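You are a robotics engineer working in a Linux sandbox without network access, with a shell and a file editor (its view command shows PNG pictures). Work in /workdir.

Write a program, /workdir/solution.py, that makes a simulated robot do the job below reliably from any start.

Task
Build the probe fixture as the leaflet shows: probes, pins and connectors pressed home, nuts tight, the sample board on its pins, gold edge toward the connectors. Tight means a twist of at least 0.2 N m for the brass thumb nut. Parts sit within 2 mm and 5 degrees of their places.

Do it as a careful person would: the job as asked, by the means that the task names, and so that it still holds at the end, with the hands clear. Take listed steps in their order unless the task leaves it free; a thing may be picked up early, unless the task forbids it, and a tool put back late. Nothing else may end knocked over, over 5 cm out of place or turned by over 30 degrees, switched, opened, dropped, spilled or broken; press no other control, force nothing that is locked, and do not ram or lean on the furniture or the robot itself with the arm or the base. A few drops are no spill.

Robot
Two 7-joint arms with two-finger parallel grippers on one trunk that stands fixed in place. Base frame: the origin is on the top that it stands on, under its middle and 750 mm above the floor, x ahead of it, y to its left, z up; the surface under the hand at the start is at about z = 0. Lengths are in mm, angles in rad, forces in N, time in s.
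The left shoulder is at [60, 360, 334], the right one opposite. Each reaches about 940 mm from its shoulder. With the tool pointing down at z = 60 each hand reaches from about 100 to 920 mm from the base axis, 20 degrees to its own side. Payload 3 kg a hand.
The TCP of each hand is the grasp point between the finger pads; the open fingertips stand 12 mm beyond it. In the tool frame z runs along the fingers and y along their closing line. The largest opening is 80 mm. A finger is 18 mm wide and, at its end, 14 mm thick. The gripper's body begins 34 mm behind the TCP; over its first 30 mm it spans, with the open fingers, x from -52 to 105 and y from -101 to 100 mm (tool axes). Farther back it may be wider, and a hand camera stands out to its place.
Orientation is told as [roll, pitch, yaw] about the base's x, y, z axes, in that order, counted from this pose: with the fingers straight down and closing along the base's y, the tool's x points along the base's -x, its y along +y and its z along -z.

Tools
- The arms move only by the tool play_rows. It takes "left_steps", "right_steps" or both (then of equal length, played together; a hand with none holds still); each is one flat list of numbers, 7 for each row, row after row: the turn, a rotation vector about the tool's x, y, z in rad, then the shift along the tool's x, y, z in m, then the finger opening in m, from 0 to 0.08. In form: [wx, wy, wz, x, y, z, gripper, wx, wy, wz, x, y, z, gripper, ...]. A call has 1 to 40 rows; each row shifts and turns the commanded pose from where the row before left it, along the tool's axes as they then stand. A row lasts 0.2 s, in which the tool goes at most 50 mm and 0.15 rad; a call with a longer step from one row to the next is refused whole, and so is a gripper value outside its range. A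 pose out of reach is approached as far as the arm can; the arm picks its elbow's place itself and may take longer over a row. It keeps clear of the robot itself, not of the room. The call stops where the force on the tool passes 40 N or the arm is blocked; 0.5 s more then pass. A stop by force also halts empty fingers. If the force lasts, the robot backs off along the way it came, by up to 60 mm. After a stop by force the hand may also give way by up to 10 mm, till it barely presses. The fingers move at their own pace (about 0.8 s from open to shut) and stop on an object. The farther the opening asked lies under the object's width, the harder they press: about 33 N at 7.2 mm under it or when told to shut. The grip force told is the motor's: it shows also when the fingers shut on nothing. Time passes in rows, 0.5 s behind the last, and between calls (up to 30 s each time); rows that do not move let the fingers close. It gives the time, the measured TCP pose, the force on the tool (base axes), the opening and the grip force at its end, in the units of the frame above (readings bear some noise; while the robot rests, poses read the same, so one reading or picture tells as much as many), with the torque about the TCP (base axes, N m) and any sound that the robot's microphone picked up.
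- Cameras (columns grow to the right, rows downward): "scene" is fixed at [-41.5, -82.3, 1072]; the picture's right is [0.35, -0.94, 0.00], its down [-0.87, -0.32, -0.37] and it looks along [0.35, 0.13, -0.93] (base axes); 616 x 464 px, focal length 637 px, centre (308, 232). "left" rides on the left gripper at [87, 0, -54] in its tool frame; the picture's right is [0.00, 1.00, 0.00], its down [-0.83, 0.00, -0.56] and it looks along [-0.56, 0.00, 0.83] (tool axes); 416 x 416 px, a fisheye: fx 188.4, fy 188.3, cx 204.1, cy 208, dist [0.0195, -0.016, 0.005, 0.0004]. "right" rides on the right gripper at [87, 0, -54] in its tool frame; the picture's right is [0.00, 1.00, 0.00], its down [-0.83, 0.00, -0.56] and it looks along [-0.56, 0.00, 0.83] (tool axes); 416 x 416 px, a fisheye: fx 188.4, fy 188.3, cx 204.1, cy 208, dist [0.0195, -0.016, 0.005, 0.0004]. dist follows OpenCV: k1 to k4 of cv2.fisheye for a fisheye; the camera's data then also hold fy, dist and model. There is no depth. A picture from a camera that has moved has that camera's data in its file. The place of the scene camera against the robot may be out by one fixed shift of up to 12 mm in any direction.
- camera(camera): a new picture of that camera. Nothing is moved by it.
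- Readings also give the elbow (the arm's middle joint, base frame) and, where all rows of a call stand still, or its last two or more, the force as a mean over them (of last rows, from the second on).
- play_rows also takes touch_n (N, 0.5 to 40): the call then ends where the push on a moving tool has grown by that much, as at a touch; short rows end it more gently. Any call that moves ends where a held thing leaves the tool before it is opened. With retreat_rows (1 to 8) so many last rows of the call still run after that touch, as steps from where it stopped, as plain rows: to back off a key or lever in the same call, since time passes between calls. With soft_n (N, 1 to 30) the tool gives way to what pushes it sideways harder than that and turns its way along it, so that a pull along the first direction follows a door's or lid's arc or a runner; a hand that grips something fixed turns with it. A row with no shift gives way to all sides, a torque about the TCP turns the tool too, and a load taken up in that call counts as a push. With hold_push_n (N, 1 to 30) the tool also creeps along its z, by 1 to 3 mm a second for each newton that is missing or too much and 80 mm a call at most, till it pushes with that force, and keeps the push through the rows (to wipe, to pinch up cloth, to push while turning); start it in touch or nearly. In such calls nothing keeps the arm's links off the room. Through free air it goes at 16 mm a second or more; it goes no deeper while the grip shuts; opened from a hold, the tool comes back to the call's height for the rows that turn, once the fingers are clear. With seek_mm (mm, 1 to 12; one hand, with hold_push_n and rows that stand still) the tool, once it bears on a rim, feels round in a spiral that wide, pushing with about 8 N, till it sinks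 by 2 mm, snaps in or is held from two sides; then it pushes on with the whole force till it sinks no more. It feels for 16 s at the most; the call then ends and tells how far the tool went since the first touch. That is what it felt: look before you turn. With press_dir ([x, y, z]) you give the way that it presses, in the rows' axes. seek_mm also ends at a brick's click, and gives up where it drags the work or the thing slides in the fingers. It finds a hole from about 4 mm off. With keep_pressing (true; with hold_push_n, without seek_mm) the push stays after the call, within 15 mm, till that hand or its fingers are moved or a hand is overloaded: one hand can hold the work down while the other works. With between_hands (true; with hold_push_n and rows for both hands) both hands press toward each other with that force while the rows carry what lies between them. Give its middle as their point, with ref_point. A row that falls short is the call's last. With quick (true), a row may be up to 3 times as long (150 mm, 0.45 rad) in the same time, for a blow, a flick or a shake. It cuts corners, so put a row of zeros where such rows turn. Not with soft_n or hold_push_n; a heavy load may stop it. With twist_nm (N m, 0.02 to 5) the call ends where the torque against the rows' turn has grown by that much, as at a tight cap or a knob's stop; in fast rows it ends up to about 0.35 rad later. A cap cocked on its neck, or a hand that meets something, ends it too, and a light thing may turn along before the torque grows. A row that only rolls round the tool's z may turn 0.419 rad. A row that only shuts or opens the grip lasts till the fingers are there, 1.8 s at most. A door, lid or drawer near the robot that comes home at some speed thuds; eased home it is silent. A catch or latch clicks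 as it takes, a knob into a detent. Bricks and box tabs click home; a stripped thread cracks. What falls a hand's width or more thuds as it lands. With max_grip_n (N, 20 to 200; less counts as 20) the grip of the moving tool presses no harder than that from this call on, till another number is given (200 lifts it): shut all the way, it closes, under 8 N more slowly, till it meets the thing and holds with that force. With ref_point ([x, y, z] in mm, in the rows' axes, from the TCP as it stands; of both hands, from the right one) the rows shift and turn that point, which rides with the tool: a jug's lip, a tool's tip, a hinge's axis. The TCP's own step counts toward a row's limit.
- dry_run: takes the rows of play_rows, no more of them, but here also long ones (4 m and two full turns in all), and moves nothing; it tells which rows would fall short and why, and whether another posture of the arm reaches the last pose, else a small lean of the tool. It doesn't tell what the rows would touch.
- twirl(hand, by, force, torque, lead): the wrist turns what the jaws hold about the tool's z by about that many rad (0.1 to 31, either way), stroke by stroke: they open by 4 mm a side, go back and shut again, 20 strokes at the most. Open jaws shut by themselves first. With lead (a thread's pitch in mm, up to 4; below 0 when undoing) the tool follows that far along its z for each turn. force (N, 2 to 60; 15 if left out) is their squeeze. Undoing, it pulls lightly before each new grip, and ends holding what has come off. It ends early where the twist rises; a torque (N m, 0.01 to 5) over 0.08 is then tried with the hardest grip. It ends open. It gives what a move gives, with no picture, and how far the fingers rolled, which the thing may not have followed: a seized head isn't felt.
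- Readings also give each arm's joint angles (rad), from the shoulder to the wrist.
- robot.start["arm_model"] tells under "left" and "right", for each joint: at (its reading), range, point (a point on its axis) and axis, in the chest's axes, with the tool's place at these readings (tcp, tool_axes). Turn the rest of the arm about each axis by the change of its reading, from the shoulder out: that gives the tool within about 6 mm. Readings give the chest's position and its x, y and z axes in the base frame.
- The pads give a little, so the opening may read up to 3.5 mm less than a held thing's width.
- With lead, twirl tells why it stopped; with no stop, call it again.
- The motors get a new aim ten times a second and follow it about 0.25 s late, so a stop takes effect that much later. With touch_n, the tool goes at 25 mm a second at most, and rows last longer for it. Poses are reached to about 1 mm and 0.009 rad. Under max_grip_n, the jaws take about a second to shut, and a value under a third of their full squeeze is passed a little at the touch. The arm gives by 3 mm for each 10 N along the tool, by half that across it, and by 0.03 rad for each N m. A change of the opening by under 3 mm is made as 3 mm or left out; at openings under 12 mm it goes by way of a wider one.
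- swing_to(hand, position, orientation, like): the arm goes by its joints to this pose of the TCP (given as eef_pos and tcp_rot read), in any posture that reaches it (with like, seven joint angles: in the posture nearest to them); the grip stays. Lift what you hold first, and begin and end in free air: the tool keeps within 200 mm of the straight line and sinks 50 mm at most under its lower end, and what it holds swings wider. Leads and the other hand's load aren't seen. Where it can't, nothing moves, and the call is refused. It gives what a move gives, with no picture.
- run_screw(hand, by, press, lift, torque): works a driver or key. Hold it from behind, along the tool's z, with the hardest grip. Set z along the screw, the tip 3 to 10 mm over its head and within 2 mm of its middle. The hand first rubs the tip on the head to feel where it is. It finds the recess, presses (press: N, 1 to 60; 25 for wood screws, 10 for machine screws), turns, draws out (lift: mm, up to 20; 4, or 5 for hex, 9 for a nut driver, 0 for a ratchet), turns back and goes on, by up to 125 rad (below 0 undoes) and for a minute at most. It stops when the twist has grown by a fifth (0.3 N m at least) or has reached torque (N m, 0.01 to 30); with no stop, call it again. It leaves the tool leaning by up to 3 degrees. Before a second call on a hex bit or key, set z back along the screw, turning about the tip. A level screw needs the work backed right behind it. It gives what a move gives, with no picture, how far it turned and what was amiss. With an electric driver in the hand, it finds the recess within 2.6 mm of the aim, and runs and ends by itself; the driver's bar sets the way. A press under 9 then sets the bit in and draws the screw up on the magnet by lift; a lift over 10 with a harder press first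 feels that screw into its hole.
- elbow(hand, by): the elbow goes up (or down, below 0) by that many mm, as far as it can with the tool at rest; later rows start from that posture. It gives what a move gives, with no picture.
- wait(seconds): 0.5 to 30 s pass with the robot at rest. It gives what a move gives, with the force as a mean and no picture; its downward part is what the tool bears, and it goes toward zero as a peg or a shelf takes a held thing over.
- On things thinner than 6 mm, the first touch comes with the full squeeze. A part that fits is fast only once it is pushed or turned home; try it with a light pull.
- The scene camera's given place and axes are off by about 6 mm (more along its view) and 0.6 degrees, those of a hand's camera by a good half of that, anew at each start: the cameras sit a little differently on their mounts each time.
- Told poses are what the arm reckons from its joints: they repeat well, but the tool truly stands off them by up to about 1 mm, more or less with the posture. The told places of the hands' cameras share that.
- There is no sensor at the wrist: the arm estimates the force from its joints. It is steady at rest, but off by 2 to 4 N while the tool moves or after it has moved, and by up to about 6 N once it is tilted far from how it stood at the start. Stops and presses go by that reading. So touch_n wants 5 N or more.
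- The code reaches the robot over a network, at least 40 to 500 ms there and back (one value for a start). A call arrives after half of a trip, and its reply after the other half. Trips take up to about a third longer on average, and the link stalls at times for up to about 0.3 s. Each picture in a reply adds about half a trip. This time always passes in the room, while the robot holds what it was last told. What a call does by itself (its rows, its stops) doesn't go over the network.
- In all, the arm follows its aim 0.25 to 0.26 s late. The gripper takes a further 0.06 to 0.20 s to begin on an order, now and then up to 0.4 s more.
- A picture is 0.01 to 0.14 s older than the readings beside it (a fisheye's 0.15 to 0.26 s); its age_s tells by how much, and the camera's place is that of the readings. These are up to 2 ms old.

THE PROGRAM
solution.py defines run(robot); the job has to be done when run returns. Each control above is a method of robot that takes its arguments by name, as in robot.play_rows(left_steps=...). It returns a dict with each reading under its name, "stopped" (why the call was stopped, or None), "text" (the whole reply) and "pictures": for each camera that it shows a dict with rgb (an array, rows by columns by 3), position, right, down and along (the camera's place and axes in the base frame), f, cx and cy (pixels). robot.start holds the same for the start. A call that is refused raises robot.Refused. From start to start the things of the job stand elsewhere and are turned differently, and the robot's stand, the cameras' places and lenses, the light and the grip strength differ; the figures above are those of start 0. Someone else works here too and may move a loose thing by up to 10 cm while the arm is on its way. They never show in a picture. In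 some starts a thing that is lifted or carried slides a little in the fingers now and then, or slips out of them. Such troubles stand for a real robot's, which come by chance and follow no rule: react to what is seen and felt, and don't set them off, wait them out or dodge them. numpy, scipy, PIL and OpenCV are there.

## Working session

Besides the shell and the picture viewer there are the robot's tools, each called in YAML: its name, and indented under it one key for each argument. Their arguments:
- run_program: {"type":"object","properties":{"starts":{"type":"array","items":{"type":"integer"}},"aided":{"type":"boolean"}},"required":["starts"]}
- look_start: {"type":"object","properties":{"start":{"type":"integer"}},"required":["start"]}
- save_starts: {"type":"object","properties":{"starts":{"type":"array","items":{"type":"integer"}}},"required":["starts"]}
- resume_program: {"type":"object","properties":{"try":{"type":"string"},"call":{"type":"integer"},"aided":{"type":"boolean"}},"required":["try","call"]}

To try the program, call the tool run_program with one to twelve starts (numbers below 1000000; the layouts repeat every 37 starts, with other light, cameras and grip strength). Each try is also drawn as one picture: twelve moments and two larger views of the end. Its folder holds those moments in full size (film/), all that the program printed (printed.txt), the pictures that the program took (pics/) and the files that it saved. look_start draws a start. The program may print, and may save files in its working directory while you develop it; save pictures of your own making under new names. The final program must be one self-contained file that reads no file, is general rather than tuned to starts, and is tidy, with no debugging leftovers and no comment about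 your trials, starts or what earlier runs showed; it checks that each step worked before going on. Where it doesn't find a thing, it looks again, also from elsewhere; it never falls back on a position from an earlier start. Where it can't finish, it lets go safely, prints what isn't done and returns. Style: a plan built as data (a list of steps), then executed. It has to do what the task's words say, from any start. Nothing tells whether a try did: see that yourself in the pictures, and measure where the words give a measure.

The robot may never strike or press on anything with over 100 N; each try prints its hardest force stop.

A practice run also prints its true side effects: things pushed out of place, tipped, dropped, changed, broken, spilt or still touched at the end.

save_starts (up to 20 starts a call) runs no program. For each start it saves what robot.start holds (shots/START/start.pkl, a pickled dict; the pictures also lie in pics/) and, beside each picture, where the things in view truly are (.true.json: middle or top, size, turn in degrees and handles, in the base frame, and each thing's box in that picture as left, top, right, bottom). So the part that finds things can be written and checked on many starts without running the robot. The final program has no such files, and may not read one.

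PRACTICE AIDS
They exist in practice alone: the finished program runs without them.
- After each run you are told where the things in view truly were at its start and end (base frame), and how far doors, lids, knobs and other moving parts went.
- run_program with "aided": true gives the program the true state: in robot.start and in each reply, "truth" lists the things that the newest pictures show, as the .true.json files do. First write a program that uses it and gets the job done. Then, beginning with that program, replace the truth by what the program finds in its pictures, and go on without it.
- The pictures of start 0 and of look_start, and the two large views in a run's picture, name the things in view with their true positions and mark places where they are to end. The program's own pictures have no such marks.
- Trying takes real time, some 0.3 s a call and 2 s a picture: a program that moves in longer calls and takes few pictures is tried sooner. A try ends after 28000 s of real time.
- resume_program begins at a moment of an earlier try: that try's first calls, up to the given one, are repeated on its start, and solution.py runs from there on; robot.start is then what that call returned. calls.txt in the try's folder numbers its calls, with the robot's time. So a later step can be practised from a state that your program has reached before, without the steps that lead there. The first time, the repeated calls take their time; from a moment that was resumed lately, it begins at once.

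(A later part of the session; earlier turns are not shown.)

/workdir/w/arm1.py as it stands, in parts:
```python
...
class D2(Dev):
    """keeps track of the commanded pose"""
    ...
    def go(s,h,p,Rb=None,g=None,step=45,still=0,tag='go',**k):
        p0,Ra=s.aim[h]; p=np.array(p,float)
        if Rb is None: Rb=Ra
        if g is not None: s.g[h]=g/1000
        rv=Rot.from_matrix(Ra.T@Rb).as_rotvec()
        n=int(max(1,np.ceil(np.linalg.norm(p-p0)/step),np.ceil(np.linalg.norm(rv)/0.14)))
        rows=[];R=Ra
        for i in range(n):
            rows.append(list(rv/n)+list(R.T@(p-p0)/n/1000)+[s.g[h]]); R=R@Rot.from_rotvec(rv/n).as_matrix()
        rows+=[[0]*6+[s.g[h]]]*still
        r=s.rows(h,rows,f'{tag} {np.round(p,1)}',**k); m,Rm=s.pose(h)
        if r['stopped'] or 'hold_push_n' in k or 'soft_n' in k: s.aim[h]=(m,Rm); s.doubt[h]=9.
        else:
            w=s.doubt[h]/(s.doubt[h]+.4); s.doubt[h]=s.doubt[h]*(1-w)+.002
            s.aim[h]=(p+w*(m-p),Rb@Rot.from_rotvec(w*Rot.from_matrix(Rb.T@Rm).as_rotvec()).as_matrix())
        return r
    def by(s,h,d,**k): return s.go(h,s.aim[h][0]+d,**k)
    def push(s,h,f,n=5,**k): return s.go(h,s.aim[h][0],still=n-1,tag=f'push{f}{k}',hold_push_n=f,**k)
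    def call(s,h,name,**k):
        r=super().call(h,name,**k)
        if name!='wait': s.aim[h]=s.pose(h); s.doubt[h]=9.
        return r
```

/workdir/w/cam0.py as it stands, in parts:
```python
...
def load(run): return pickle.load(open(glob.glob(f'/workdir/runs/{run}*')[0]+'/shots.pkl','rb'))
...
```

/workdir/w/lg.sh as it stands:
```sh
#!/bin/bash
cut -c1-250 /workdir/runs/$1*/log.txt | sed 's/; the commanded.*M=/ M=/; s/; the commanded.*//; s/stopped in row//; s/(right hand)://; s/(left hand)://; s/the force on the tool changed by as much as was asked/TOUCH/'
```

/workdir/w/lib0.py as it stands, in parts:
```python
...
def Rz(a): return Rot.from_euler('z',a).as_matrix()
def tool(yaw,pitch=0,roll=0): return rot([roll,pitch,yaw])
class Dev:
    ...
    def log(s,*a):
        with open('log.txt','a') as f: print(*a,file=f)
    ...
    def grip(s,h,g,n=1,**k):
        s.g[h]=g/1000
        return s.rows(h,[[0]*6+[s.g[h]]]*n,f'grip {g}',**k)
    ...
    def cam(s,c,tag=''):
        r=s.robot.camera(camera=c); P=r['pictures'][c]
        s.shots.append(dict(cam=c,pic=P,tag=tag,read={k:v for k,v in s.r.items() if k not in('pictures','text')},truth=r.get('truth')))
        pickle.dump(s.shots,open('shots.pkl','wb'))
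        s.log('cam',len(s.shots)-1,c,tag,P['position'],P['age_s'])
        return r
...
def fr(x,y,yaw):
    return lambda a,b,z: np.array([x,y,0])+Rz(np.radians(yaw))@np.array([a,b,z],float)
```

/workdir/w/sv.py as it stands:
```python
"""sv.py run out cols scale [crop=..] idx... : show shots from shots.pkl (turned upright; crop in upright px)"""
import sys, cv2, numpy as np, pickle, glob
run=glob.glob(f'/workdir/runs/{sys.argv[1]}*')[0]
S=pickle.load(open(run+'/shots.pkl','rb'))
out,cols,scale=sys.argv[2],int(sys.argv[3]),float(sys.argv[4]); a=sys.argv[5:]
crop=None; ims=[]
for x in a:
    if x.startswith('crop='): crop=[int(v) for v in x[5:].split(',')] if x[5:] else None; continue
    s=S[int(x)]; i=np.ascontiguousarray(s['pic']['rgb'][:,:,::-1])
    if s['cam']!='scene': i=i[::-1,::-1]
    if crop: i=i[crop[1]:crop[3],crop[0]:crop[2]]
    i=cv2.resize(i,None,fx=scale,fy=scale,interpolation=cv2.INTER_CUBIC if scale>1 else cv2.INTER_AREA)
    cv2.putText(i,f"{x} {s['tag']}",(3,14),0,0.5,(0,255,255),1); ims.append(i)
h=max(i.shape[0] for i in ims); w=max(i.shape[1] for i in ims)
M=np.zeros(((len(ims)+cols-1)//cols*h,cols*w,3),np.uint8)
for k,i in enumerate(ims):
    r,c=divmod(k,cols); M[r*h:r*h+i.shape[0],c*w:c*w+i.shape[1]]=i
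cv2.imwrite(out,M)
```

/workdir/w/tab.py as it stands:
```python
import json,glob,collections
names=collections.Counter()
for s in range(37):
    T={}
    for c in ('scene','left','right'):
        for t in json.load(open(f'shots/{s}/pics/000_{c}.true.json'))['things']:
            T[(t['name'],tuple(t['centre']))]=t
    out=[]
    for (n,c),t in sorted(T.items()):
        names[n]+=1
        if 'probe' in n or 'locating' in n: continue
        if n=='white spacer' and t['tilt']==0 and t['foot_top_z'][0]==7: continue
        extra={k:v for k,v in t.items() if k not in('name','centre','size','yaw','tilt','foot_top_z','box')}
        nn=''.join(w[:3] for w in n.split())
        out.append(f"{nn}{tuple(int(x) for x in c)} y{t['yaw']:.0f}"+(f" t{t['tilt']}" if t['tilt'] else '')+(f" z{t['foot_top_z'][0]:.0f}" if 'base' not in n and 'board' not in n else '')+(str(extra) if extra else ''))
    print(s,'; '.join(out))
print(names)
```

View /workdir/w/m.png

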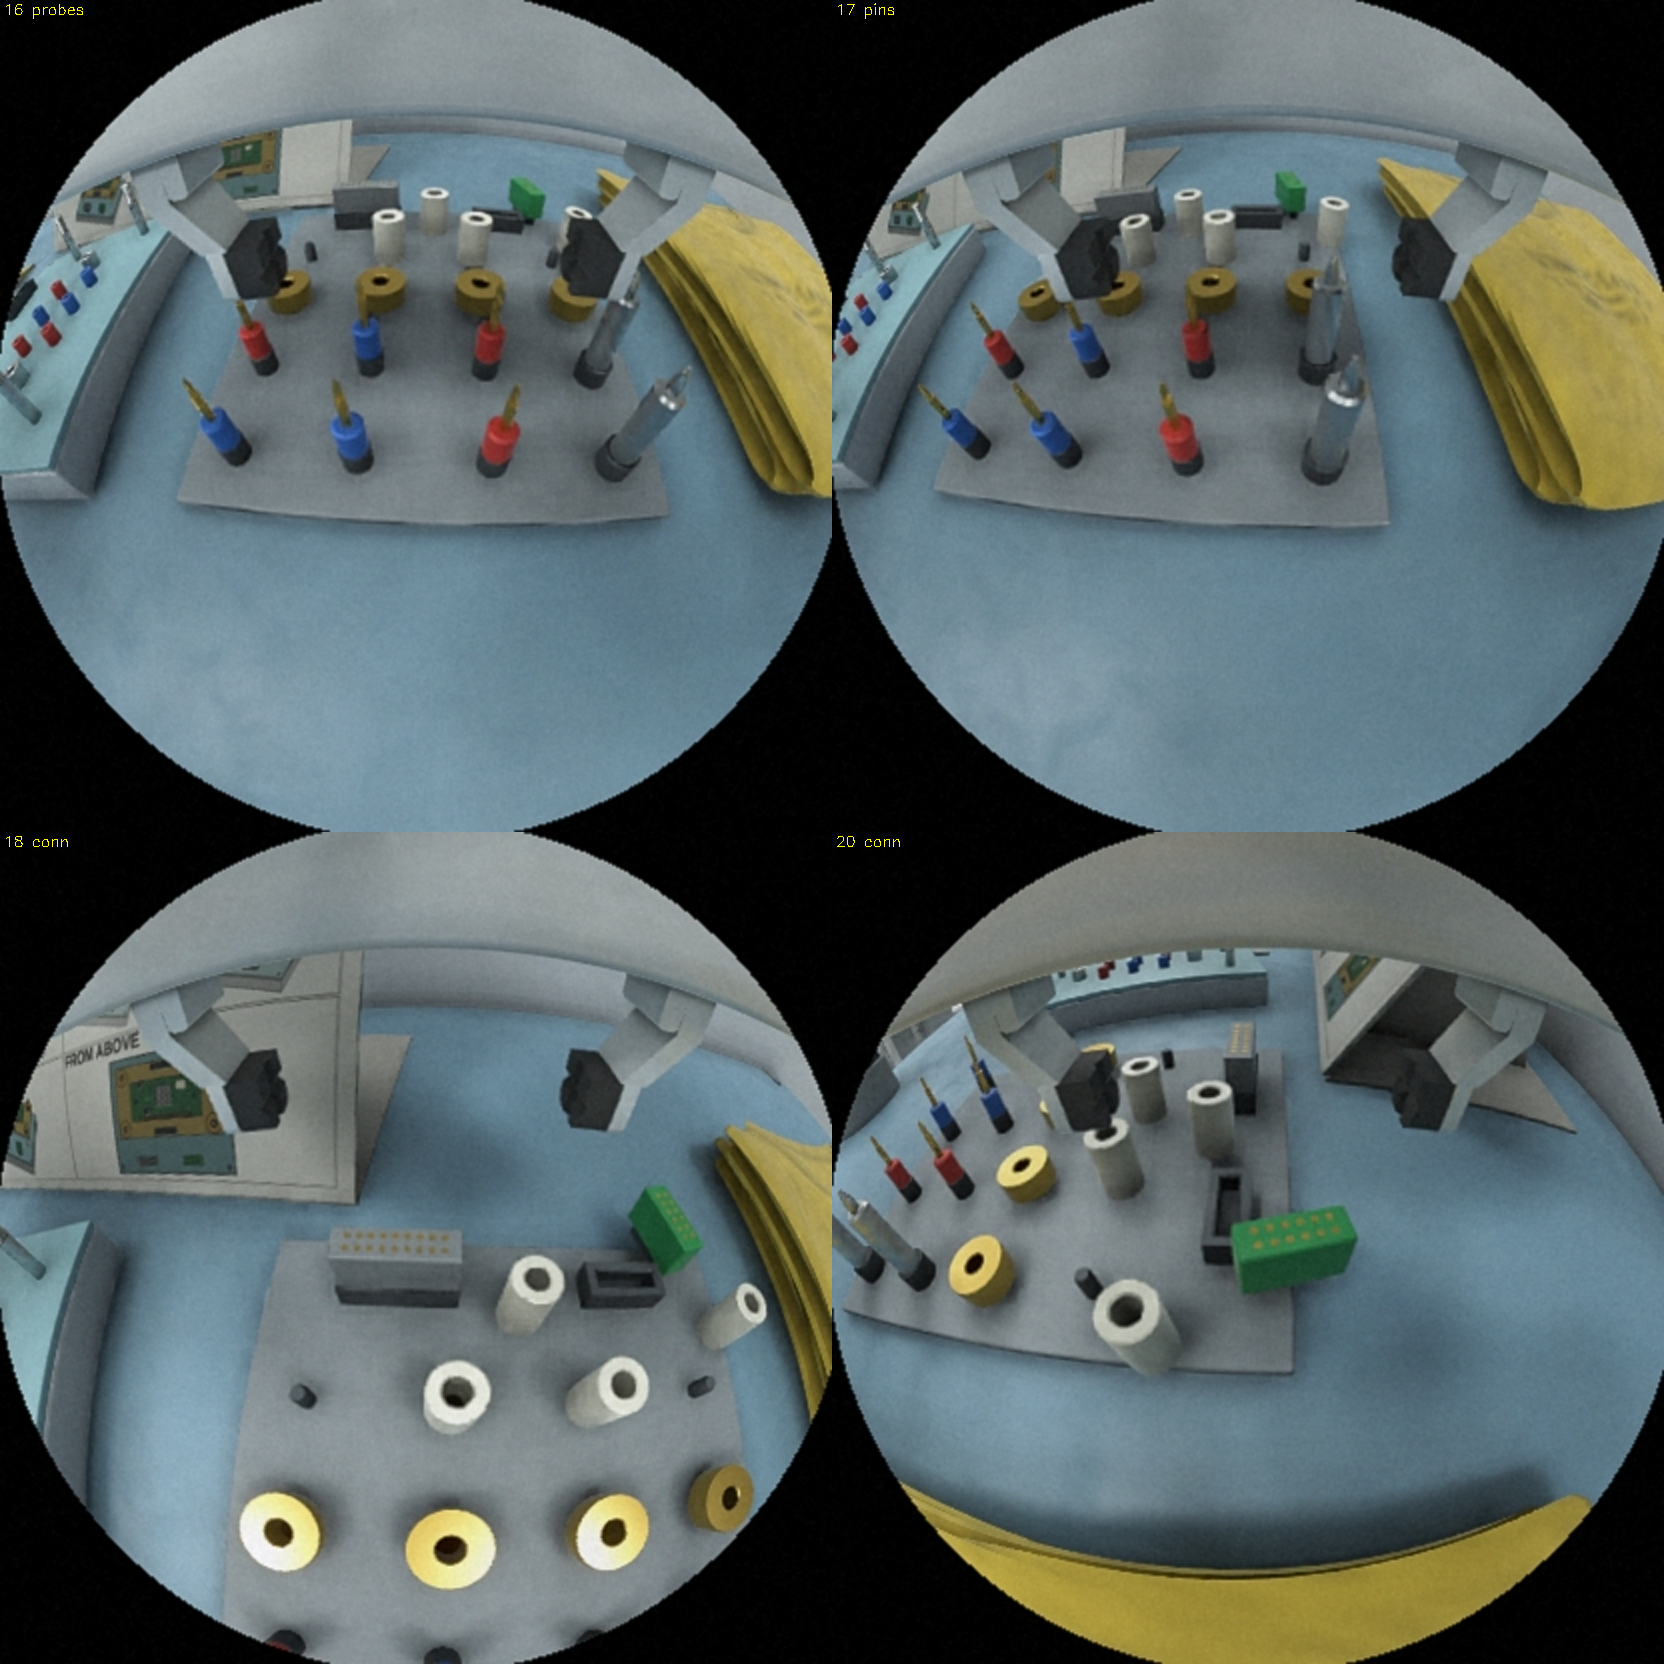

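```bash
cd /workdir && python3 - <<'E'
import pickle
s=pickle.load(open('shots/0/start.pkl','rb'))
print([k for k in s])
for h in ('left','right'):
    m=s['arm_model'][h]
    print(h)
    for k,v in (m.items() if isinstance(m,dict) else enumerate(m)):
        if isinstance(v,list) and isinstance(v[0],dict):
            for j in v: print('  ',j)
        else: print(' ',k,v)
E
ls w/t*.py; python3 w/tab.py 2>/dev/null | head -50 | cut -c1-260
```

```text
['stopped', 'text', 'clock', 'left_eef_pos', 'left_tcp_rot', 'left_wrist_force', 'left_moment', 'left_opening', 'left_grip_force', 'left_joint angles', 'left_elbow', 'right_eef_pos', 'right_tcp_rot', 'right_wrist_force', 'right_moment', 'right_opening', 'right_grip_force', 'right_joint angles', 'right_elbow', 'chest position', 'chest axes', 'pictures', 'arm_model']
left
  at [0.27471, 0.07749, 0.07714, 2.12581, -0.00768, 0.93864, 0.35552]
  range [[-2.86234, 2.86234], [-1.72788, 1.72788], [-2.86234, 2.86234], [0.10472, 3.03687], [-2.86234, 2.86234], [-0.57596, 3.12414], [-3.64774, 2.07694]]
  point [[60.0, 360.0, 0.0], [60.0, 360.0, 0.0], [83.6, 353.4, 315.1], [160.8, 325.0, 308.7], [497.0, 200.6, 148.3], [497.0, 200.6, 148.3], [579.5, 170.0, 41.3]]
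  axis [[0.0, 0.0, -1.0], [0.2713, 0.9625, 0.0], [-0.0745, 0.021, -0.997], [0.3444, 0.9388, -0.006], [-0.7561, 0.2811, 0.5911], [0.3487, 0.9373, 0.0002], [0.0002, -0.0003, 1.0]]
  slides [False, False, False, False, False, False, False]
  tcp [579.5, 170.0, -58.7]
  tool_axes [[-1.0, 0.0006, 0.0002], [0.0006, 1.0, 0.0003], [-0.0002, 0.0003, -1.0]]
right
  at [-0.1398, -0.12933, 0.00716, 2.44416, 0.0007, 0.82694, -0.13195]
  range [[-2.86234, 2.86234], [-1.72788, 1.72788], [-2.86234, 2.86234], [0.10472, 3.03687], [-2.86234, 2.86234], [-0.57596, 3.12414], [-3.64774, 2.07694]]
  point [[60.0, -360.0, 0.0], [60.0, -360.0, 0.0], [19.6, -354.3, 313.4], [100.7, -365.1, 324.0], [436.1, -410.1, 124.7], [436.1, -410.1, 124.7], [523.3, -421.9, 17.7]]
  axis [[0.0, 0.0, 1.0], [0.1394, 0.9902, 0.0], [-0.1277, 0.018, 0.9916], [0.1324, 0.9912, -0.0009], [0.7292, -0.098, -0.6772], [0.1329, 0.9911, -0.0003], [-0.0002, -0.0003, -1.0]]
  slides [False, False, False, False, False, False, False]
  tcp [523.3, -421.9, -82.3]
  tool_axes [[-1.0, 0.0014, 0.0002], [0.0014, 1.0, -0.0003], [-0.0002, -0.0003, -1.0]]
w/t1.py
w/t2.py
w/t3.py
w/t4.py
w/t5.py
w/t6.py
w/t7.py
w/tab.py
0 fixbas(316, 130, 40) y-172; gresamboa(332, 311, 28) y6; grecon(423, -89, 25) y-92 z11; guipla(403, 441, 25) y-176 t9 z0
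1 fixbas(315, 165, 40) y-90; gresamboa(294, 349, 28) y-3; grecon(427, -40, 25) y-90 z11; guipla(212, 491, 24) y11 t8 z0
2 fixbas(315, 165, 40) y-90; gresamboa(298, 360, 28) y3; grecon(405, 5, 14) y-109 t90 z7; guipla(252, 497, 27) y171 z17
3 fixbas(308, 106, 40) y158; gresamboa(287, 301, 28) y8; grecon(392, -114, 21) y85 z7; guipla(227, 432, 27) y-1 z17; whispa(468, -115, 8) y90 t90 z0
4 fixbas(264, 196, 40) y178; gresamboa(319, 351, 28) y-3; grecon(427, -40, 25) y-90 z11; guipla(300, 492, 27) y-13 z17
5 fixbas(250, 174, 40) y162; gresamboa(287, 377, 28) y7; grecon(427, -46, 25) y-95 z11; guipla(272, 487, 27) y7 z17
6 fixbas(300, 184, 40) y171; gresamboa(335, 404, 28) y0; grecon(427, 10, 25) y-90 z11; guipla(417, 543, 25) y-20 t8 z0; whispa(396, -155, 8) y3 t90 z-3
7 fixbas(280, 182, 40) y-162; gresamboa(311, 366, 28) y3; grecon(427, -40, 25) y-90 z11; guipla(385, 480, 25) y-168 t8 z0
8 fixbas(315, 215, 40) y-90; gresamboa(332, 408, 28) y-2; grecon(427, 10, 25) y-90 z11; guipla(409, 570, 25) y-3 t17 z0
9 fixbas(315, 115, 40) y-90; gresamboa(336, 301, 28) y2; grecon(369, -174, 14) y102 t90 z7; guipla(404, 434, 26) y159 t9 z0; whispa(387, -244, 8) y-177 t90 z0
10 fixbas(282, 215, 40) y19; gresamboa(280, 433, 28) y5; grecon(402, -69, 14) y68 t90 z7; guipla(271, 544, 27) y5 z17
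11 fixbas(276, 165, 40) y-100; gresamboa(324, 374, 28) y-4; grecon(427, -40, 25) y-90 z11; guipla(332, 485, 27) y-4 z17
12 fixbas(361, 107, 40) y99; gresamboa(264, 312, 28) y-9; grecon(427, -90, 25) y-90 z11; guipla(231, 423, 26) y167 t5 z7; whispa(439, -259, 8) y4 t90 z0
13 fixbas(234, 163, 40) y76; gresamboa(327, 379, 28) y-4; grecon(427, -40, 25) y-90 z11; guipla(271, 492, 27) y-3 z17; whispa(260, -209, 8) y4 t90 z0
14 fixbas(315, 165, 40) y-90; gresamboa(315, 367, 28) y15; grecon(431, -38, 25) y-89 z11; guipla(249, 492, 27) y-162 z17
15 fixbas(315, 115, 40) y-90; gresamboa(322, 318, 28) y7; grecon(427, -90, 25) y-90 z11; guipla(235, 476, 24) y-178 t16 z0
16 fixbas(271, 163, 40) y161; gresamboa(320, 383, 28) y-1; grecon(427, -40, 25) y-90 z11; guipla(323, 494, 27) y-1 z17; whispa(192, -151, 8) y-97 t90 z-3
17 fixbas(235, 163, 40) y83; gresamboa(327, 360, 28) y4; grecon(402, -82, 21) y35 z7; guipla(319, 471, 27) y4 z17; whispa(130, -160, 15) y-65 z0; whispa(459, -206, 8) y26 t90 z0
18 fixbas(248, 64, 40) y-165; gresamboa(325, 249, 28) y0; grecon(387, -131, 21) y143 z7; guipla(333, 394, 27) y-13 z17; whispa(442, -309, 8) y24 t90 z-3
19 fixbas(315, 215, 40) y-90; gresamboa(318, 399, 28) y-7; grecon(401, -4, 25) y1 z11; guipla(278, 559, 26) y175 t5 z7; whispa(414, -155, 8) y-2 t90 z0
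20 fixbas(315, 165, 40) y-90; gresamboa(278, 381, 28) y11; grecon(458, -16, 9) y-92 t100 z0; guipla(275, 518, 27) y-2 z17; whispa(470, -93, 8) y-89 t90 z0
21 fixbas(221, 30, 40) y174; gresamboa(283, 249, 28) y4; grecon(443, -93, 21) y57 z7; guipla(335, 373, 26) y-169 t5 z7
22 fixbas(343, 177, 40) y-174; gresamboa(331, 352, 28) y-2; grecon(330, -165, 21) y-27 z7; guipla(276, 493, 26) y169 t5 z7
23 fixbas(233, 69, 40) y157; gresamboa(331, 269, 28) y1; grecon(427, -140, 25) y-90 z11; guipla(391, 397, 27) y0 z17; whispa(192, -277, 8) y93 t90 z-3
24 fixbas(223, 61, 40) y-14; gresamboa(304, 281, 28) y-1; grecon(427, -140, 25) y-90 z11; guipla(305, 392, 27) y-1 z17
25 fixbas(264, 140, 40) y175; gresamboa(327, 379, 28) y-5; grecon(427, -40, 25) y-90 z11; guipla(241, 512, 23) y-177 t7 z0; whispa(374, -207, 8) y177 t90 z-3
26 fixbas(260, -151, 40) y16; gresamboa(295, 63, 28) y-6; grecon(419, -290, 21) y-96 z7; guipla(234, 178, 26) y-180 t9 z0
27 fixbas(324, 184, 40) y-11; gresamboa(316, 387, 28) y-5; grecon(458, -77, 12) y-165 t93 z0; guipla(325, 497, 27) y-5 z17
28 fixbas(313, 149, 40) y1; gresamboa(295, 354, 28) y-7; grecon(364, -50, 21) y11 z7; guipla(406, 483, 24) y0 t8 z0
29 fixbas(289, 146, 40) y-168; gresamboa(344, 384, 28) y8; grecon(427, -40, 25) y-90 z11; guipla(273, 492, 26) y15 t5 z7
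30 fixbas(224, 168, 40) y145; gresamboa(281, 399, 28) y-2; grecon(461, -17, 11) y110 t102 z0; guipla(285, 510, 27) y-2 z17; whispa(192, -193, 8) y92 t90 z-3
31 fixbas(315, 165, 40) y-90; gresamboa(261, 370, 28) y-9; grecon(427, -40, 25) y-90 z11; guipla(279, 479, 27) y-9 z17
32 fixbas(254, 166, 40) y-150; gresamboa(335, 354, 28) y0; grecon(427, -40, 25) y-90 z11; guipla(406, 491, 26) y-20 t9 z0; whispa(193, -185, 8) y-88 t90 z-3
33 fixbas(315, 215, 40) y-90; gresamboa(295, 412, 28) y7; grecon(427, 10, 25) y-90 z11; guipla(282, 523, 27) y7 z17
34 fixbas(270, 196, 40) y-175; gresamboa(290, 372, 28) y-8; grecon(427, -40, 25) y-90 z11; guipla(306, 482, 27) y-8 z17
35 fixbas(278, 150, 40) y-96; gresamboa(261, 356, 28) y-7; grecon(427, -40, 25) y-90 z11; guipla(283, 489, 27) y12 z17; whispa(377, -209, 8) y-179 t90 z-3
36 fixbas(236, 162, 40) y-154; gresamboa(283, 373, 28) y4; grecon(427, -40, 25) y-90 z11; guipla(275, 483, 27) y4 z17
Counter({'white spacer': 148, 'blue probe': 111, 'red probe': 111, 'locating pin': 74, 'fixture base': 37, 'green sample board': 37, 'grey connector': 37, 'guide plate': 37})
```

```bash
cd /workdir && cat w/t6.py | head -40; python3 - <<'E'
import pickle,sys
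sys.path.insert(0,'w')
from cam0 import *
print(pickle.load(open('w/p0.pkl','rb')))
for r in ('005','007','008'):
    for s in load(r):
        for t in s['truth'] or []:
            if 'nut' in t['name']: print(r,t)
E
python3 w/sv.py 005 w/m.png 2 6 crop=130,110,270,180 16 17 crop=80,130,220,260 20 21
```

```text
import sys; sys.path.insert(0,'w')
import ba0
from ba0 import *
from lib0 import rot
ba0.inview=lambda v,uv: np.ones(len(uv),bool)
S=load('005'); p0=pickle.load(open('w/p0.pkl','rb')); he=['e%d'%i for i in range(6)]
def toolview(s):
    P=dict(s['pic']); h=s['cam']; R=rot(s['read'][h+'_tcp_rot']); p=np.array(s['read'][h+'_eef_pos'])
    P['position']=R.T@(P['position']-p)
    for k in('right','down','along'): P[k]=R.T@P[k]
    v=V(P); v.o=s['read'][h+'_opening']; return v
vs=[toolview(s) for s in S]
for h in('right','left'):
    a=np.array([np.r_[v.c0,Rot.from_matrix(v.R0@vs[0].R0.T).as_rotvec()*1000] for v,s in zip(vs,S) if s['cam']==h]); print(h,a.mean(0).round(2),a.std(0).round(2))
views=[vs[i] for i in(2,3,4,5,7,9,13,14,15)]
cur={}
class W(list):
    def __iter__(s):
        for v in list.__iter__(s): cur['o']=v.o; yield v
def m(p,cam):
    o=cur['o']/2; E=[]
    for s in(-1,1):
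        yi,yo=s*o,s*(o+p['th']); yo2=s*(o+p['th2'])
        E+=[line((p['xn'],yi,p['zb']),(p['xn'],yo2,p['zb']),6,.2),line((p['xn'],yo,p['zt']),(p['xn'],yo2,p['zb']),8),line((p['xf'],yi,p['zt']),(p['xf'],yo,p['zt']),6,.2),line((p['xf'],yo,p['zt']),(p['xn'],yo,p['zt']),6,.2)]
        if o>5: E+=[line((p['xf'],yi,p['zt']),(p['xf'],yi,p['zt']+6),3,.3),line((p['xn'],yi,p['zb']),(p['xn']-6,yi,p['zb']),3,.3)]
    return E
p=dict(x=0,y=0,yaw=0,xn=8.75,xf=-8.75,zt=-5.5,zb=12.2,th=9,th2=9,**{k:p0[k] for k in he})
p=fit(W(views),m,p,['x','y','z'] if p.setdefault('z',0)==0 else 0,(4,3,2))
p=fit(W(views),m,p,['x','y','z','yaw','th','th2','zt'],(2,1.5,1.5))
cur['o']=80
fit(W(views),m,p,['x'],(1.5,),('w/m.png',[3,7],4))
{'x': np.float64(317.2698256948965), 'y': np.float64(128.75701544129507), 'yaw': np.float64(-172.010527083976), 'zt': np.float64(34.5575138072697), 'lx': np.float64(227.22183766331946), 'ly': np.float64(167.6965896610072), 'sx': np.float64(28.028372790016615), 'sy': np.float64(17.019470225867305), 'cy': np.float64(20.317816117903874), 'zs': np.float64(45.711106498427085), 'rs': np.float64(4.968640738184077), 'e0': np.float64(0.2256465230356288), 'e1': np.float64(-0.42817652921536636), 'e2': np.float64(0.12870649907631965), 'e3': np.float64(-0.008290213287432657), 'e4': np.float64(-2.4132099758490795), 'e5': np.float64(4.492478658221146), 'rh': np.float64(2.0032176798845778), 'bx': np.float64(56.133254624554084), 'zb': np.float64(45.37860571961247), 'rb': np.float64(3.6826150290948227), 'rbh': np.float64(3.6856968005484223), 'tx': np.float64(86.09111925778448), 'ty': np.float64(38.023876132746324), 'ztop': np.float64(77.94579481026973), 'rt': np.float64(3.828804379574495), 'hx1': np.float64(-48.28454502663233), 'hl1': np.float64(46.569897997861375), 'hx2': np.float64(44.97753637296758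), 'hl2': np.float64(30.155109287095932), 'hy': np.float64(-66.76632653315443), 'hw': np.float64(8.073105443087265), 'zh': np.float64(45.010487226422214)}
```

View /workdir/w/m.png

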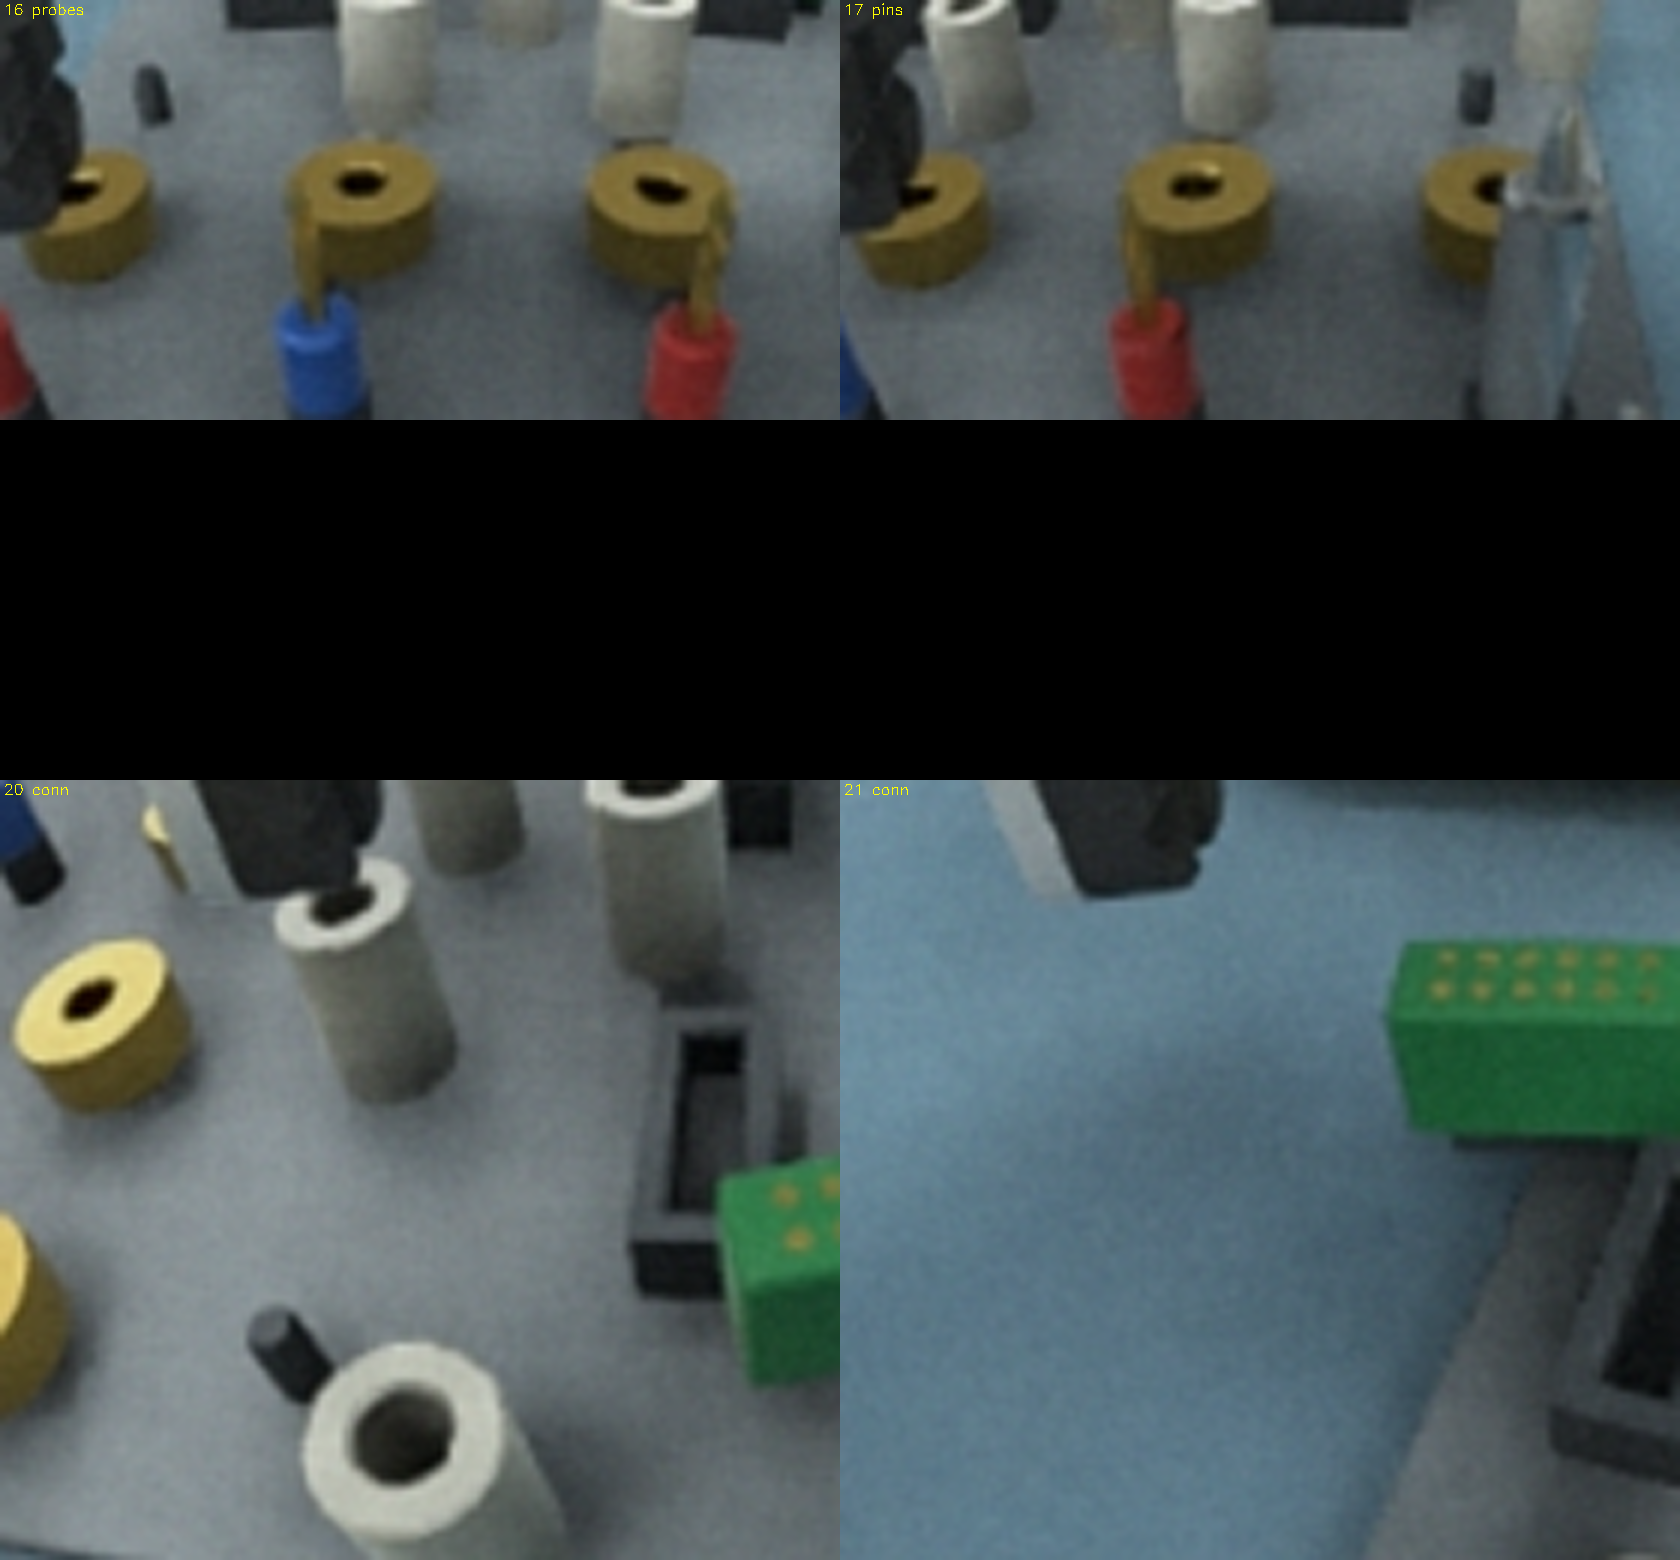

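```bash
cd /workdir && python3 - <<'E'
import re
s=open('w/arm1.py').read()
s=s.replace("if r['stopped'] or 'hold_push_n' in k or 'soft_n' in k:","if r['stopped'] or 'hold_push_n' in k or 'soft_n' in k or 'out of reach' in r['text']:")
open('w/arm1.py','w').write(s)
E
cat > solution.py <<'E'
import sys; sys.path.insert(0,'/workdir/w')
from arm1 import *
def run(robot):
    d=D2(robot); d.M=True
    T=fr(262.05,-104.24,-1.85); B=fr(316.9,129.8,-172.0); Z=np.array([0,0,1.]); yb=np.radians(-172); BL=fr(316,130,-172.0)
    def pick(p,R,g,top=140):
        p=np.array(p,float)
        d.go(h,[p[0],p[1],top],R,g=g); d.go(h,p+Z*30,R); d.go(h,p,R,step=12); d.cam(h,'grasp')
        d.grip(h,0); d.go(h,p+Z*20,R,step=8); d.go(h,[p[0],p[1],top],R)
    h='right'
    R=tool(0.73,0.22)
    pick(T(-23,-100,45),R,30); d.cam(h,'held')
    p=B(-56,20,72); d.go(h,[p[0],p[1],140],R); d.go(h,p+Z*16,R,step=20); d.cam(h,'hover'); d.go(h,p-Z*2,R,step=3,touch_n=6); d.push(h,26,seek_mm=3,press_dir=list(R.T@-Z)); d.cam(h,'in'); d.grip(h,20); d.by(h,Z*70,step=20)
    d.go(h,[380,-330,200],tool(0),g=80)
    h='left'
    Rp=Rot.from_euler('xyz',[0.3,-8.6,-175.8],degrees=True).as_matrix(); c=np.array([403,441,25])-3.5*Rp[:,2]
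    G=np.diag([1.,-1,-1])
    d.go(h,[380,380,160],Rp@G)
    pick(c+Rp@[0,45,13.5],Rp@G,28,150)
    Rb=Rz(yb); R=Rb@G
    d.go(h,BL(0,65,150),R); d.go(h,BL(0,65,70+13.5+34),R,step=15,still=2)
    r=d.go(h,BL(0,65,70+13.5-2),R,step=4,touch_n=6)
    d.push(h,10,seek_mm=3); d.cam(h,'in')
    d.grip(h,24); d.by(h,Z*60,step=20); d.go(h,[380,420,200],tool(0),g=80)
    h='right'; R=tool(0.7)
    d.log('--- nut')
    pick(T(69,50,23),R,40); d.cam(h,'held')
    q=(86,58)
    d.go(h,B(*q,140),R); d.go(h,B(*q,105),R,step=20); d.cam(h,'hover')
    r=d.go(h,B(*q,86),R,step=3,touch_n=6); d.cam(h,'touch')
    d.push(h,6,seek_mm=3); d.cam(h,'seek')
    d.call(h,'twirl',hand=h,by=10,lead=1.25,torque=0.3); d.cam(h,'tw')
    d.call(h,'twirl',hand=h,by=31,lead=1.25,torque=0.3); d.cam(h,'tw')
E
```

```text
(no output)
```

resume_program:
  try: "runs/007_start0"
  call: 150
  aided: true

```text
start 0: the program ran to its end; ended at 463 s after 52 calls; force stops 1, the hardest at 40 N; side effects: none; picture: runs/009_start0/film.png
truly, at the start (base frame, mm): fixture base middle [316.0, 130.0, 40.0], turned -172.0 degrees; white spacer middle [412.0, -135.0, 22.0], turned 73.0 degrees; white spacer middle [377.0, -108.0, 22.0], turned -92.0 degrees; white spacer middle [375.0, -158.0, 22.0], turned -92.0 degrees; white spacer middle [398.0, -227.0, 22.0], turned -39.0 degrees; guide plate middle [403.0, 441.0, 25.0], turned -176.0 degrees; green sample board middle [332.0, 311.0, 28.0], turned 6.0 degrees; red probe middle [237.0, -153.0, 32.0], turned -92.0 degrees; blue probe middle [240.0, -53.0, 32.0], turned -92.0 degrees; red probe middle [283.0, -155.0, 32.0], turned -92.0 degrees; blue probe middle [239.0, -103.0, 32.0], turned -92.0 degrees; blue probe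 middle [285.0, -105.0, 32.0], turned -92.0 degrees; red probe middle [286.0, -55.0, 32.0], turned -92.0 degrees; locating pin middle [235.0, -203.0, 38.0], turned -92.0 degrees; locating pin middle [281.0, -205.0, 38.0], turned -92.0 degrees; grey connector middle [423.0, -89.0, 25.0], turned -92.0 degrees
truly, at the end (base frame, mm): fixture base middle [316.0, 130.0, 40.0], turned -172.0 degrees; white spacer middle [239.0, 60.0, 49.0], turned -94.0 degrees; white spacer middle [228.0, 135.0, 49.0], turned -93.0 degrees; guide plate middle [318.0, 111.0, 73.0], turned -172.0 degrees; green sample board middle [332.0, 311.0, 28.0], turned 6.0 degrees; red probe middle [237.0, -153.0, 32.0], turned -92.0 degrees; blue probe middle [240.0, -53.0, 32.0], turned -92.0 degrees; red probe middle [283.0, -155.0, 32.0], turned -92.0 degrees; blue probe middle [239.0, -103.0, 32.0], turned -92.0 degrees; blue probe middle [316.0, 127.0, 59.0], turned -93.0 degrees; red probe middle [289.0, 123.0, 59.0], turned -93.0 degrees; locating pin middle [374.0, 118.0, 65.0], turned -93.0 degrees; locating pin middle [263.0, 102.0, 65.0], turned -93.0 degrees; grey connector middle [351.0, 201.0, 51.0], turned -172.0 degrees; green connector middle [262.0, 189.0, 51.0], turned -172.0 degrees; brass thumb nut middle [239.0, 60.0, 79.0], turned -120.0 degrees
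```

```bash
cd /workdir && cut -c1-330 runs/009*/log.txt | sed 's/; the commanded.*M=/ M=/' | grep -v '^cam'; python3 w/sv.py 009 w/m.png 4 2 crop=108,60,308,260 0 1 2 3 5 6 7 8 9 10 11 12
```

```text
go [ 235.8 -203.4  140. ] t=261.8 p=[235.9,-204.0,139.6] r=[0.0,0.216,0.726] F=[2.0,1.1,1.2] o=29.6 g=0.0  M=[-0.07, 0.19, -0.15]
go [ 235.8 -203.4   75. ] t=263.0 p=[235.8,-202.9,75.0] r=[0.002,0.23,0.73] F=[1.6,-0.6,2.7] o=29.6 g=0.0  M=[0.15, 0.05, -0.21]
go [ 235.8 -203.4   45. ] t=264.5 p=[236.3,-203.6,44.7] r=[-0.002,0.222,0.728] F=[2.2,0.5,2.2] o=29.6 g=0.1  M=[0.04, 0.18, -0.17]
grip 0 t=266.4 p=[236.1,-203.6,44.7] r=[-0.002,0.222,0.728] F=[1.9,0.6,2.1] o=11.2 g=33.0  M=[0.05, 0.17, -0.17]
go [ 235.8 -203.4   65. ] t=267.8 p=[236.1,-203.8,64.9] r=[-0.002,0.222,0.729] F=[2.4,-0.8,0.9] o=11.2 g=33.1  M=[0.1, 0.24, -0.28]
go [ 235.8 -203.4  140. ] t=269.1 p=[235.3,-203.2,139.6] r=[0.002,0.22,0.737] F=[2.1,-1.5,-1.0] o=11.2 g=33.1  M=[0.24, 0.2, -0.29]
go [375.1 117.8 140. ] t=272.0 p=[374.2,117.4,140.5] r=[0.002,0.22,0.735] F=[1.7,0.3,1.2] o=11.2 g=33.1  M=[-0.02, 0.18, -0.16]
go [375.1 117.8  88. ] t=273.4 p=[374.7,117.4,88.7] r=[0.002,0.22,0.737] F=[2.9,-0.6,2.6] o=11.2 g=32.8  M=[0.25, 0.34, -0.05]
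go [375.1 117.8  70. ] t=275.9 p=[375.2,117.8,79.3] r=[0.0,0.22,0.737] F=[3.3,-0.3,1.7] o=11.2 g=33.4 stopped in row 6 (right hand): the force on the tool changed by as much as was asked M=[0.16, 0.3, -0.08]
push26{'seek_mm': 3,'press_dir': [np.float64(-0.21822962308086935),np.float64(0.0),np.float64(0.9758974493306055)]} [375.2 117.8  79.3] t=284.2 p=[375.2,116.4,71.8] r=[0.03,0.207,0.737] F=[1.8,-0.3,4.4] o=11.2 g=32.9 stopped in row 5 (right hand): it sank and bears again,or is held from two sides; the commanded pose is now the m
   | the right tool went since the first touch: [0.0, -1.5, -6.2] | heard: snap
grip 20 t=285.9 p=[375.2,116.4,71.7] r=[0.03,0.207,0.737] F=[1.7,0.5,3.4] o=20.1 g=0.1  M=[0.14, 0.25, -0.17]
go [375.2 116.4 141.8] t=287.6 p=[375.3,116.3,141.3] r=[0.032,0.206,0.737] F=[2.6,1.8,1.0] o=20.1 g=0.0  M=[-0.12, 0.21, -0.25]
go [ 380. -330.  200.] t=290.7 p=[379.8,-330.5,199.7] r=[0.0,-0.003,-0.004] F=[1.5,1.0,0.8] o=79.9 g=0.2  M=[-0.16, 0.13, -0.23]
go [380. 380. 160.] t=292.4 p=[379.9,380.1,160.4] r=[-0.005,0.149,0.073] F=[-1.1,0.5,-1.7] o=79.9 g=0.1  M=[-0.04, 0.01, 0.1]
go [407.8 396.3 150. ] t=293.9 p=[407.5,396.3,149.6] r=[-0.009,0.153,0.074] F=[-0.4,0.1,-1.2] o=27.5 g=0.1  M=[-0.06, -0.03, -0.07]
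go [407.8 396.3  65.1] t=295.1 p=[408.0,395.5,64.9] r=[-0.009,0.152,0.072] F=[-0.3,-0.4,-0.5] o=27.5 g=0.1  M=[-0.1, 0.01, 0.16]
go [407.8 396.3  35.1] t=297.3 p=[408.0,396.3,35.2] r=[-0.009,0.15,0.072] F=[0.5,0.0,0.0] o=27.5 g=0.1  M=[0.0, -0.01, 0.09]
grip 0 t=299.4 p=[407.0,396.8,35.1] r=[-0.002,0.151,0.073] F=[0.0,0.6,-0.3] o=9.9 g=33.2  M=[-0.01, -0.09, 0.04]
go [407.8 396.3  55.1] t=300.8 p=[407.0,396.5,54.9] r=[-0.005,0.152,0.073] F=[0.2,-0.4,-3.8] o=9.9 g=33.2  M=[-0.11, -0.04, -0.09]
go [407.8 396.3 150. ] t=302.2 p=[407.3,396.8,149.7] r=[-0.005,0.152,0.073] F=[0.0,0.4,-3.1] o=9.9 g=32.6  M=[-0.23, -0.04, 0.08]
go [325.   65.6 150. ] t=304.7 p=[324.2,65.5,148.6] r=[0.0,0.002,0.138] F=[0.0,0.2,-2.9] o=9.9 g=33.0  M=[-0.26, 0.14, -0.05]
go [325.   65.6 117.5] t=306.5 p=[324.2,65.4,117.1] r=[0.0,0.0,0.138] F=[0.3,-1.0,-2.7] o=9.9 g=33.4  M=[-0.02, -0.01, 0.09]
go [325.   65.6  81.5] t=309.6 p=[324.5,65.5,82.9] r=[0.0,0.0,0.138] F=[0.2,-1.3,-3.4] o=9.9 g=32.9 stopped in row 9 (left hand): the force on the tool changed by as much as was asked M=[-0.07, 0.03, 0.06]
push10{'seek_mm': 3} [324.5  65.5  82.9] t=325.3 p=[322.5,65.6,82.7] r=[0.002,-0.003,0.138] F=[1.1,-0.4,-4.8] o=9.9 g=32.9 stopped in row 5 (left hand): it sank and bears again,or is held from two sides M=[-0.17, 0.2, 0.01]
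   | the left tool went since the first touch: [-2.0, 0.2, -0.1]
grip 24 t=327.0 p=[322.4,65.6,82.7] r=[0.002,-0.005,0.138] F=[0.5,0.6,-3.0] o=23.8 g=0.0  M=[-0.1, 0.16, -0.04]
go [322.5  65.6 142.7] t=328.4 p=[322.1,65.5,142.7] r=[0.002,-0.005,0.138] F=[-0.6,0.5,-0.6] o=23.8 g=0.0  M=[-0.05, -0.01, -0.04]
go [380. 420. 200.] t=331.0 p=[380.2,419.8,200.3] r=[-0.005,0.002,-0.009] F=[-0.5,-0.3,-0.7] o=79.9 g=0.1  M=[0.09, -0.07, 0.0]
--- nut
go [332.6 -56.5 140. ] t=333.3 p=[332.4,-55.9,139.2] r=[-0.004,0.002,0.7] F=[0.8,-0.7,1.0] o=40.1 g=0.0  M=[0.06, 0.02, -0.07]
go [332.6 -56.5  53. ] t=334.6 p=[332.6,-56.3,52.8] r=[-0.003,0.004,0.698] F=[2.4,0.0,2.8] o=40.1 g=0.1  M=[0.1, 0.19, -0.16]
go [332.6 -56.5  23. ] t=336.0 p=[332.9,-56.6,22.1] r=[-0.002,0.002,0.7] F=[1.8,0.8,2.3] o=40.1 g=0.1  M=[-0.03, 0.13, -0.04]
grip 0 t=337.9 p=[332.8,-56.7,22.3] r=[-0.002,0.002,0.7] F=[1.4,0.8,3.1] o=25.2 g=33.6  M=[-0.04, 0.14, -0.07]
go [332.6 -56.5  43. ] t=339.3 p=[332.8,-57.1,42.2] r=[-0.002,0.002,0.698] F=[2.1,0.1,0.4] o=25.2 g=33.2  M=[0.08, 0.2, -0.16]
go [332.6 -56.5 140. ] t=340.7 p=[332.1,-56.5,139.8] r=[0.0,0.0,0.7] F=[2.0,1.8,0.3] o=25.2 g=32.9  M=[-0.21, 0.29, -0.19]
go [239.8  60.4 140. ] t=342.8 p=[238.9,60.3,139.7] r=[0.0,-0.002,0.7] F=[1.0,-0.9,-0.7] o=25.2 g=33.5  M=[0.23, 0.12, -0.14]
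go [239.8  60.4 105. ] t=344.1 p=[239.9,60.2,104.8] r=[0.0,-0.002,0.7] F=[3.2,-0.4,0.8] o=25.2 g=32.7  M=[0.05, 0.39, 0.01]
go [239.8  60.4  86. ] t=346.6 p=[239.5,60.1,92.0] r=[0.0,-0.002,0.7] F=[0.3,-0.7,1.9] o=25.2 g=33.0 stopped in row 6 (right hand): the force on the tool passed its limit at 40 N (the readings are from after the stop) M=[0.04, 0.12, -0.03]
push6{'seek_mm': 3} [239.5  60.1  92. ] t=352.2 p=[239.5,60.1,91.9] r=[0.0,-0.003,0.691] F=[0.6,-0.2,2.8] o=25.2 g=32.9 stopped in row 5 (right hand): it sank and bears again,or is held from two sides M=[0.04, 0.09, -0.04]
   | the right tool went since the first touch: [0.0, 0.0, 0.0]
twirl t=394.3 p=[239.3,60.2,90.2] r=[-0.005,-0.002,0.112] F=[2.7,0.4,2.2] o=39.4 g=0.0  M=[0.1, 0.45, -0.07]
   | fingers rolled: 10.001 | strokes: 4
twirl t=462.2 p=[238.6,60.0,87.3] r=[0.001,0.004,0.098] F=[1.9,0.3,1.0] o=40.1 g=0.0  M=[-0.05, 0.25, -0.21]
   | fingers rolled: 15.708 | strokes: 6
```

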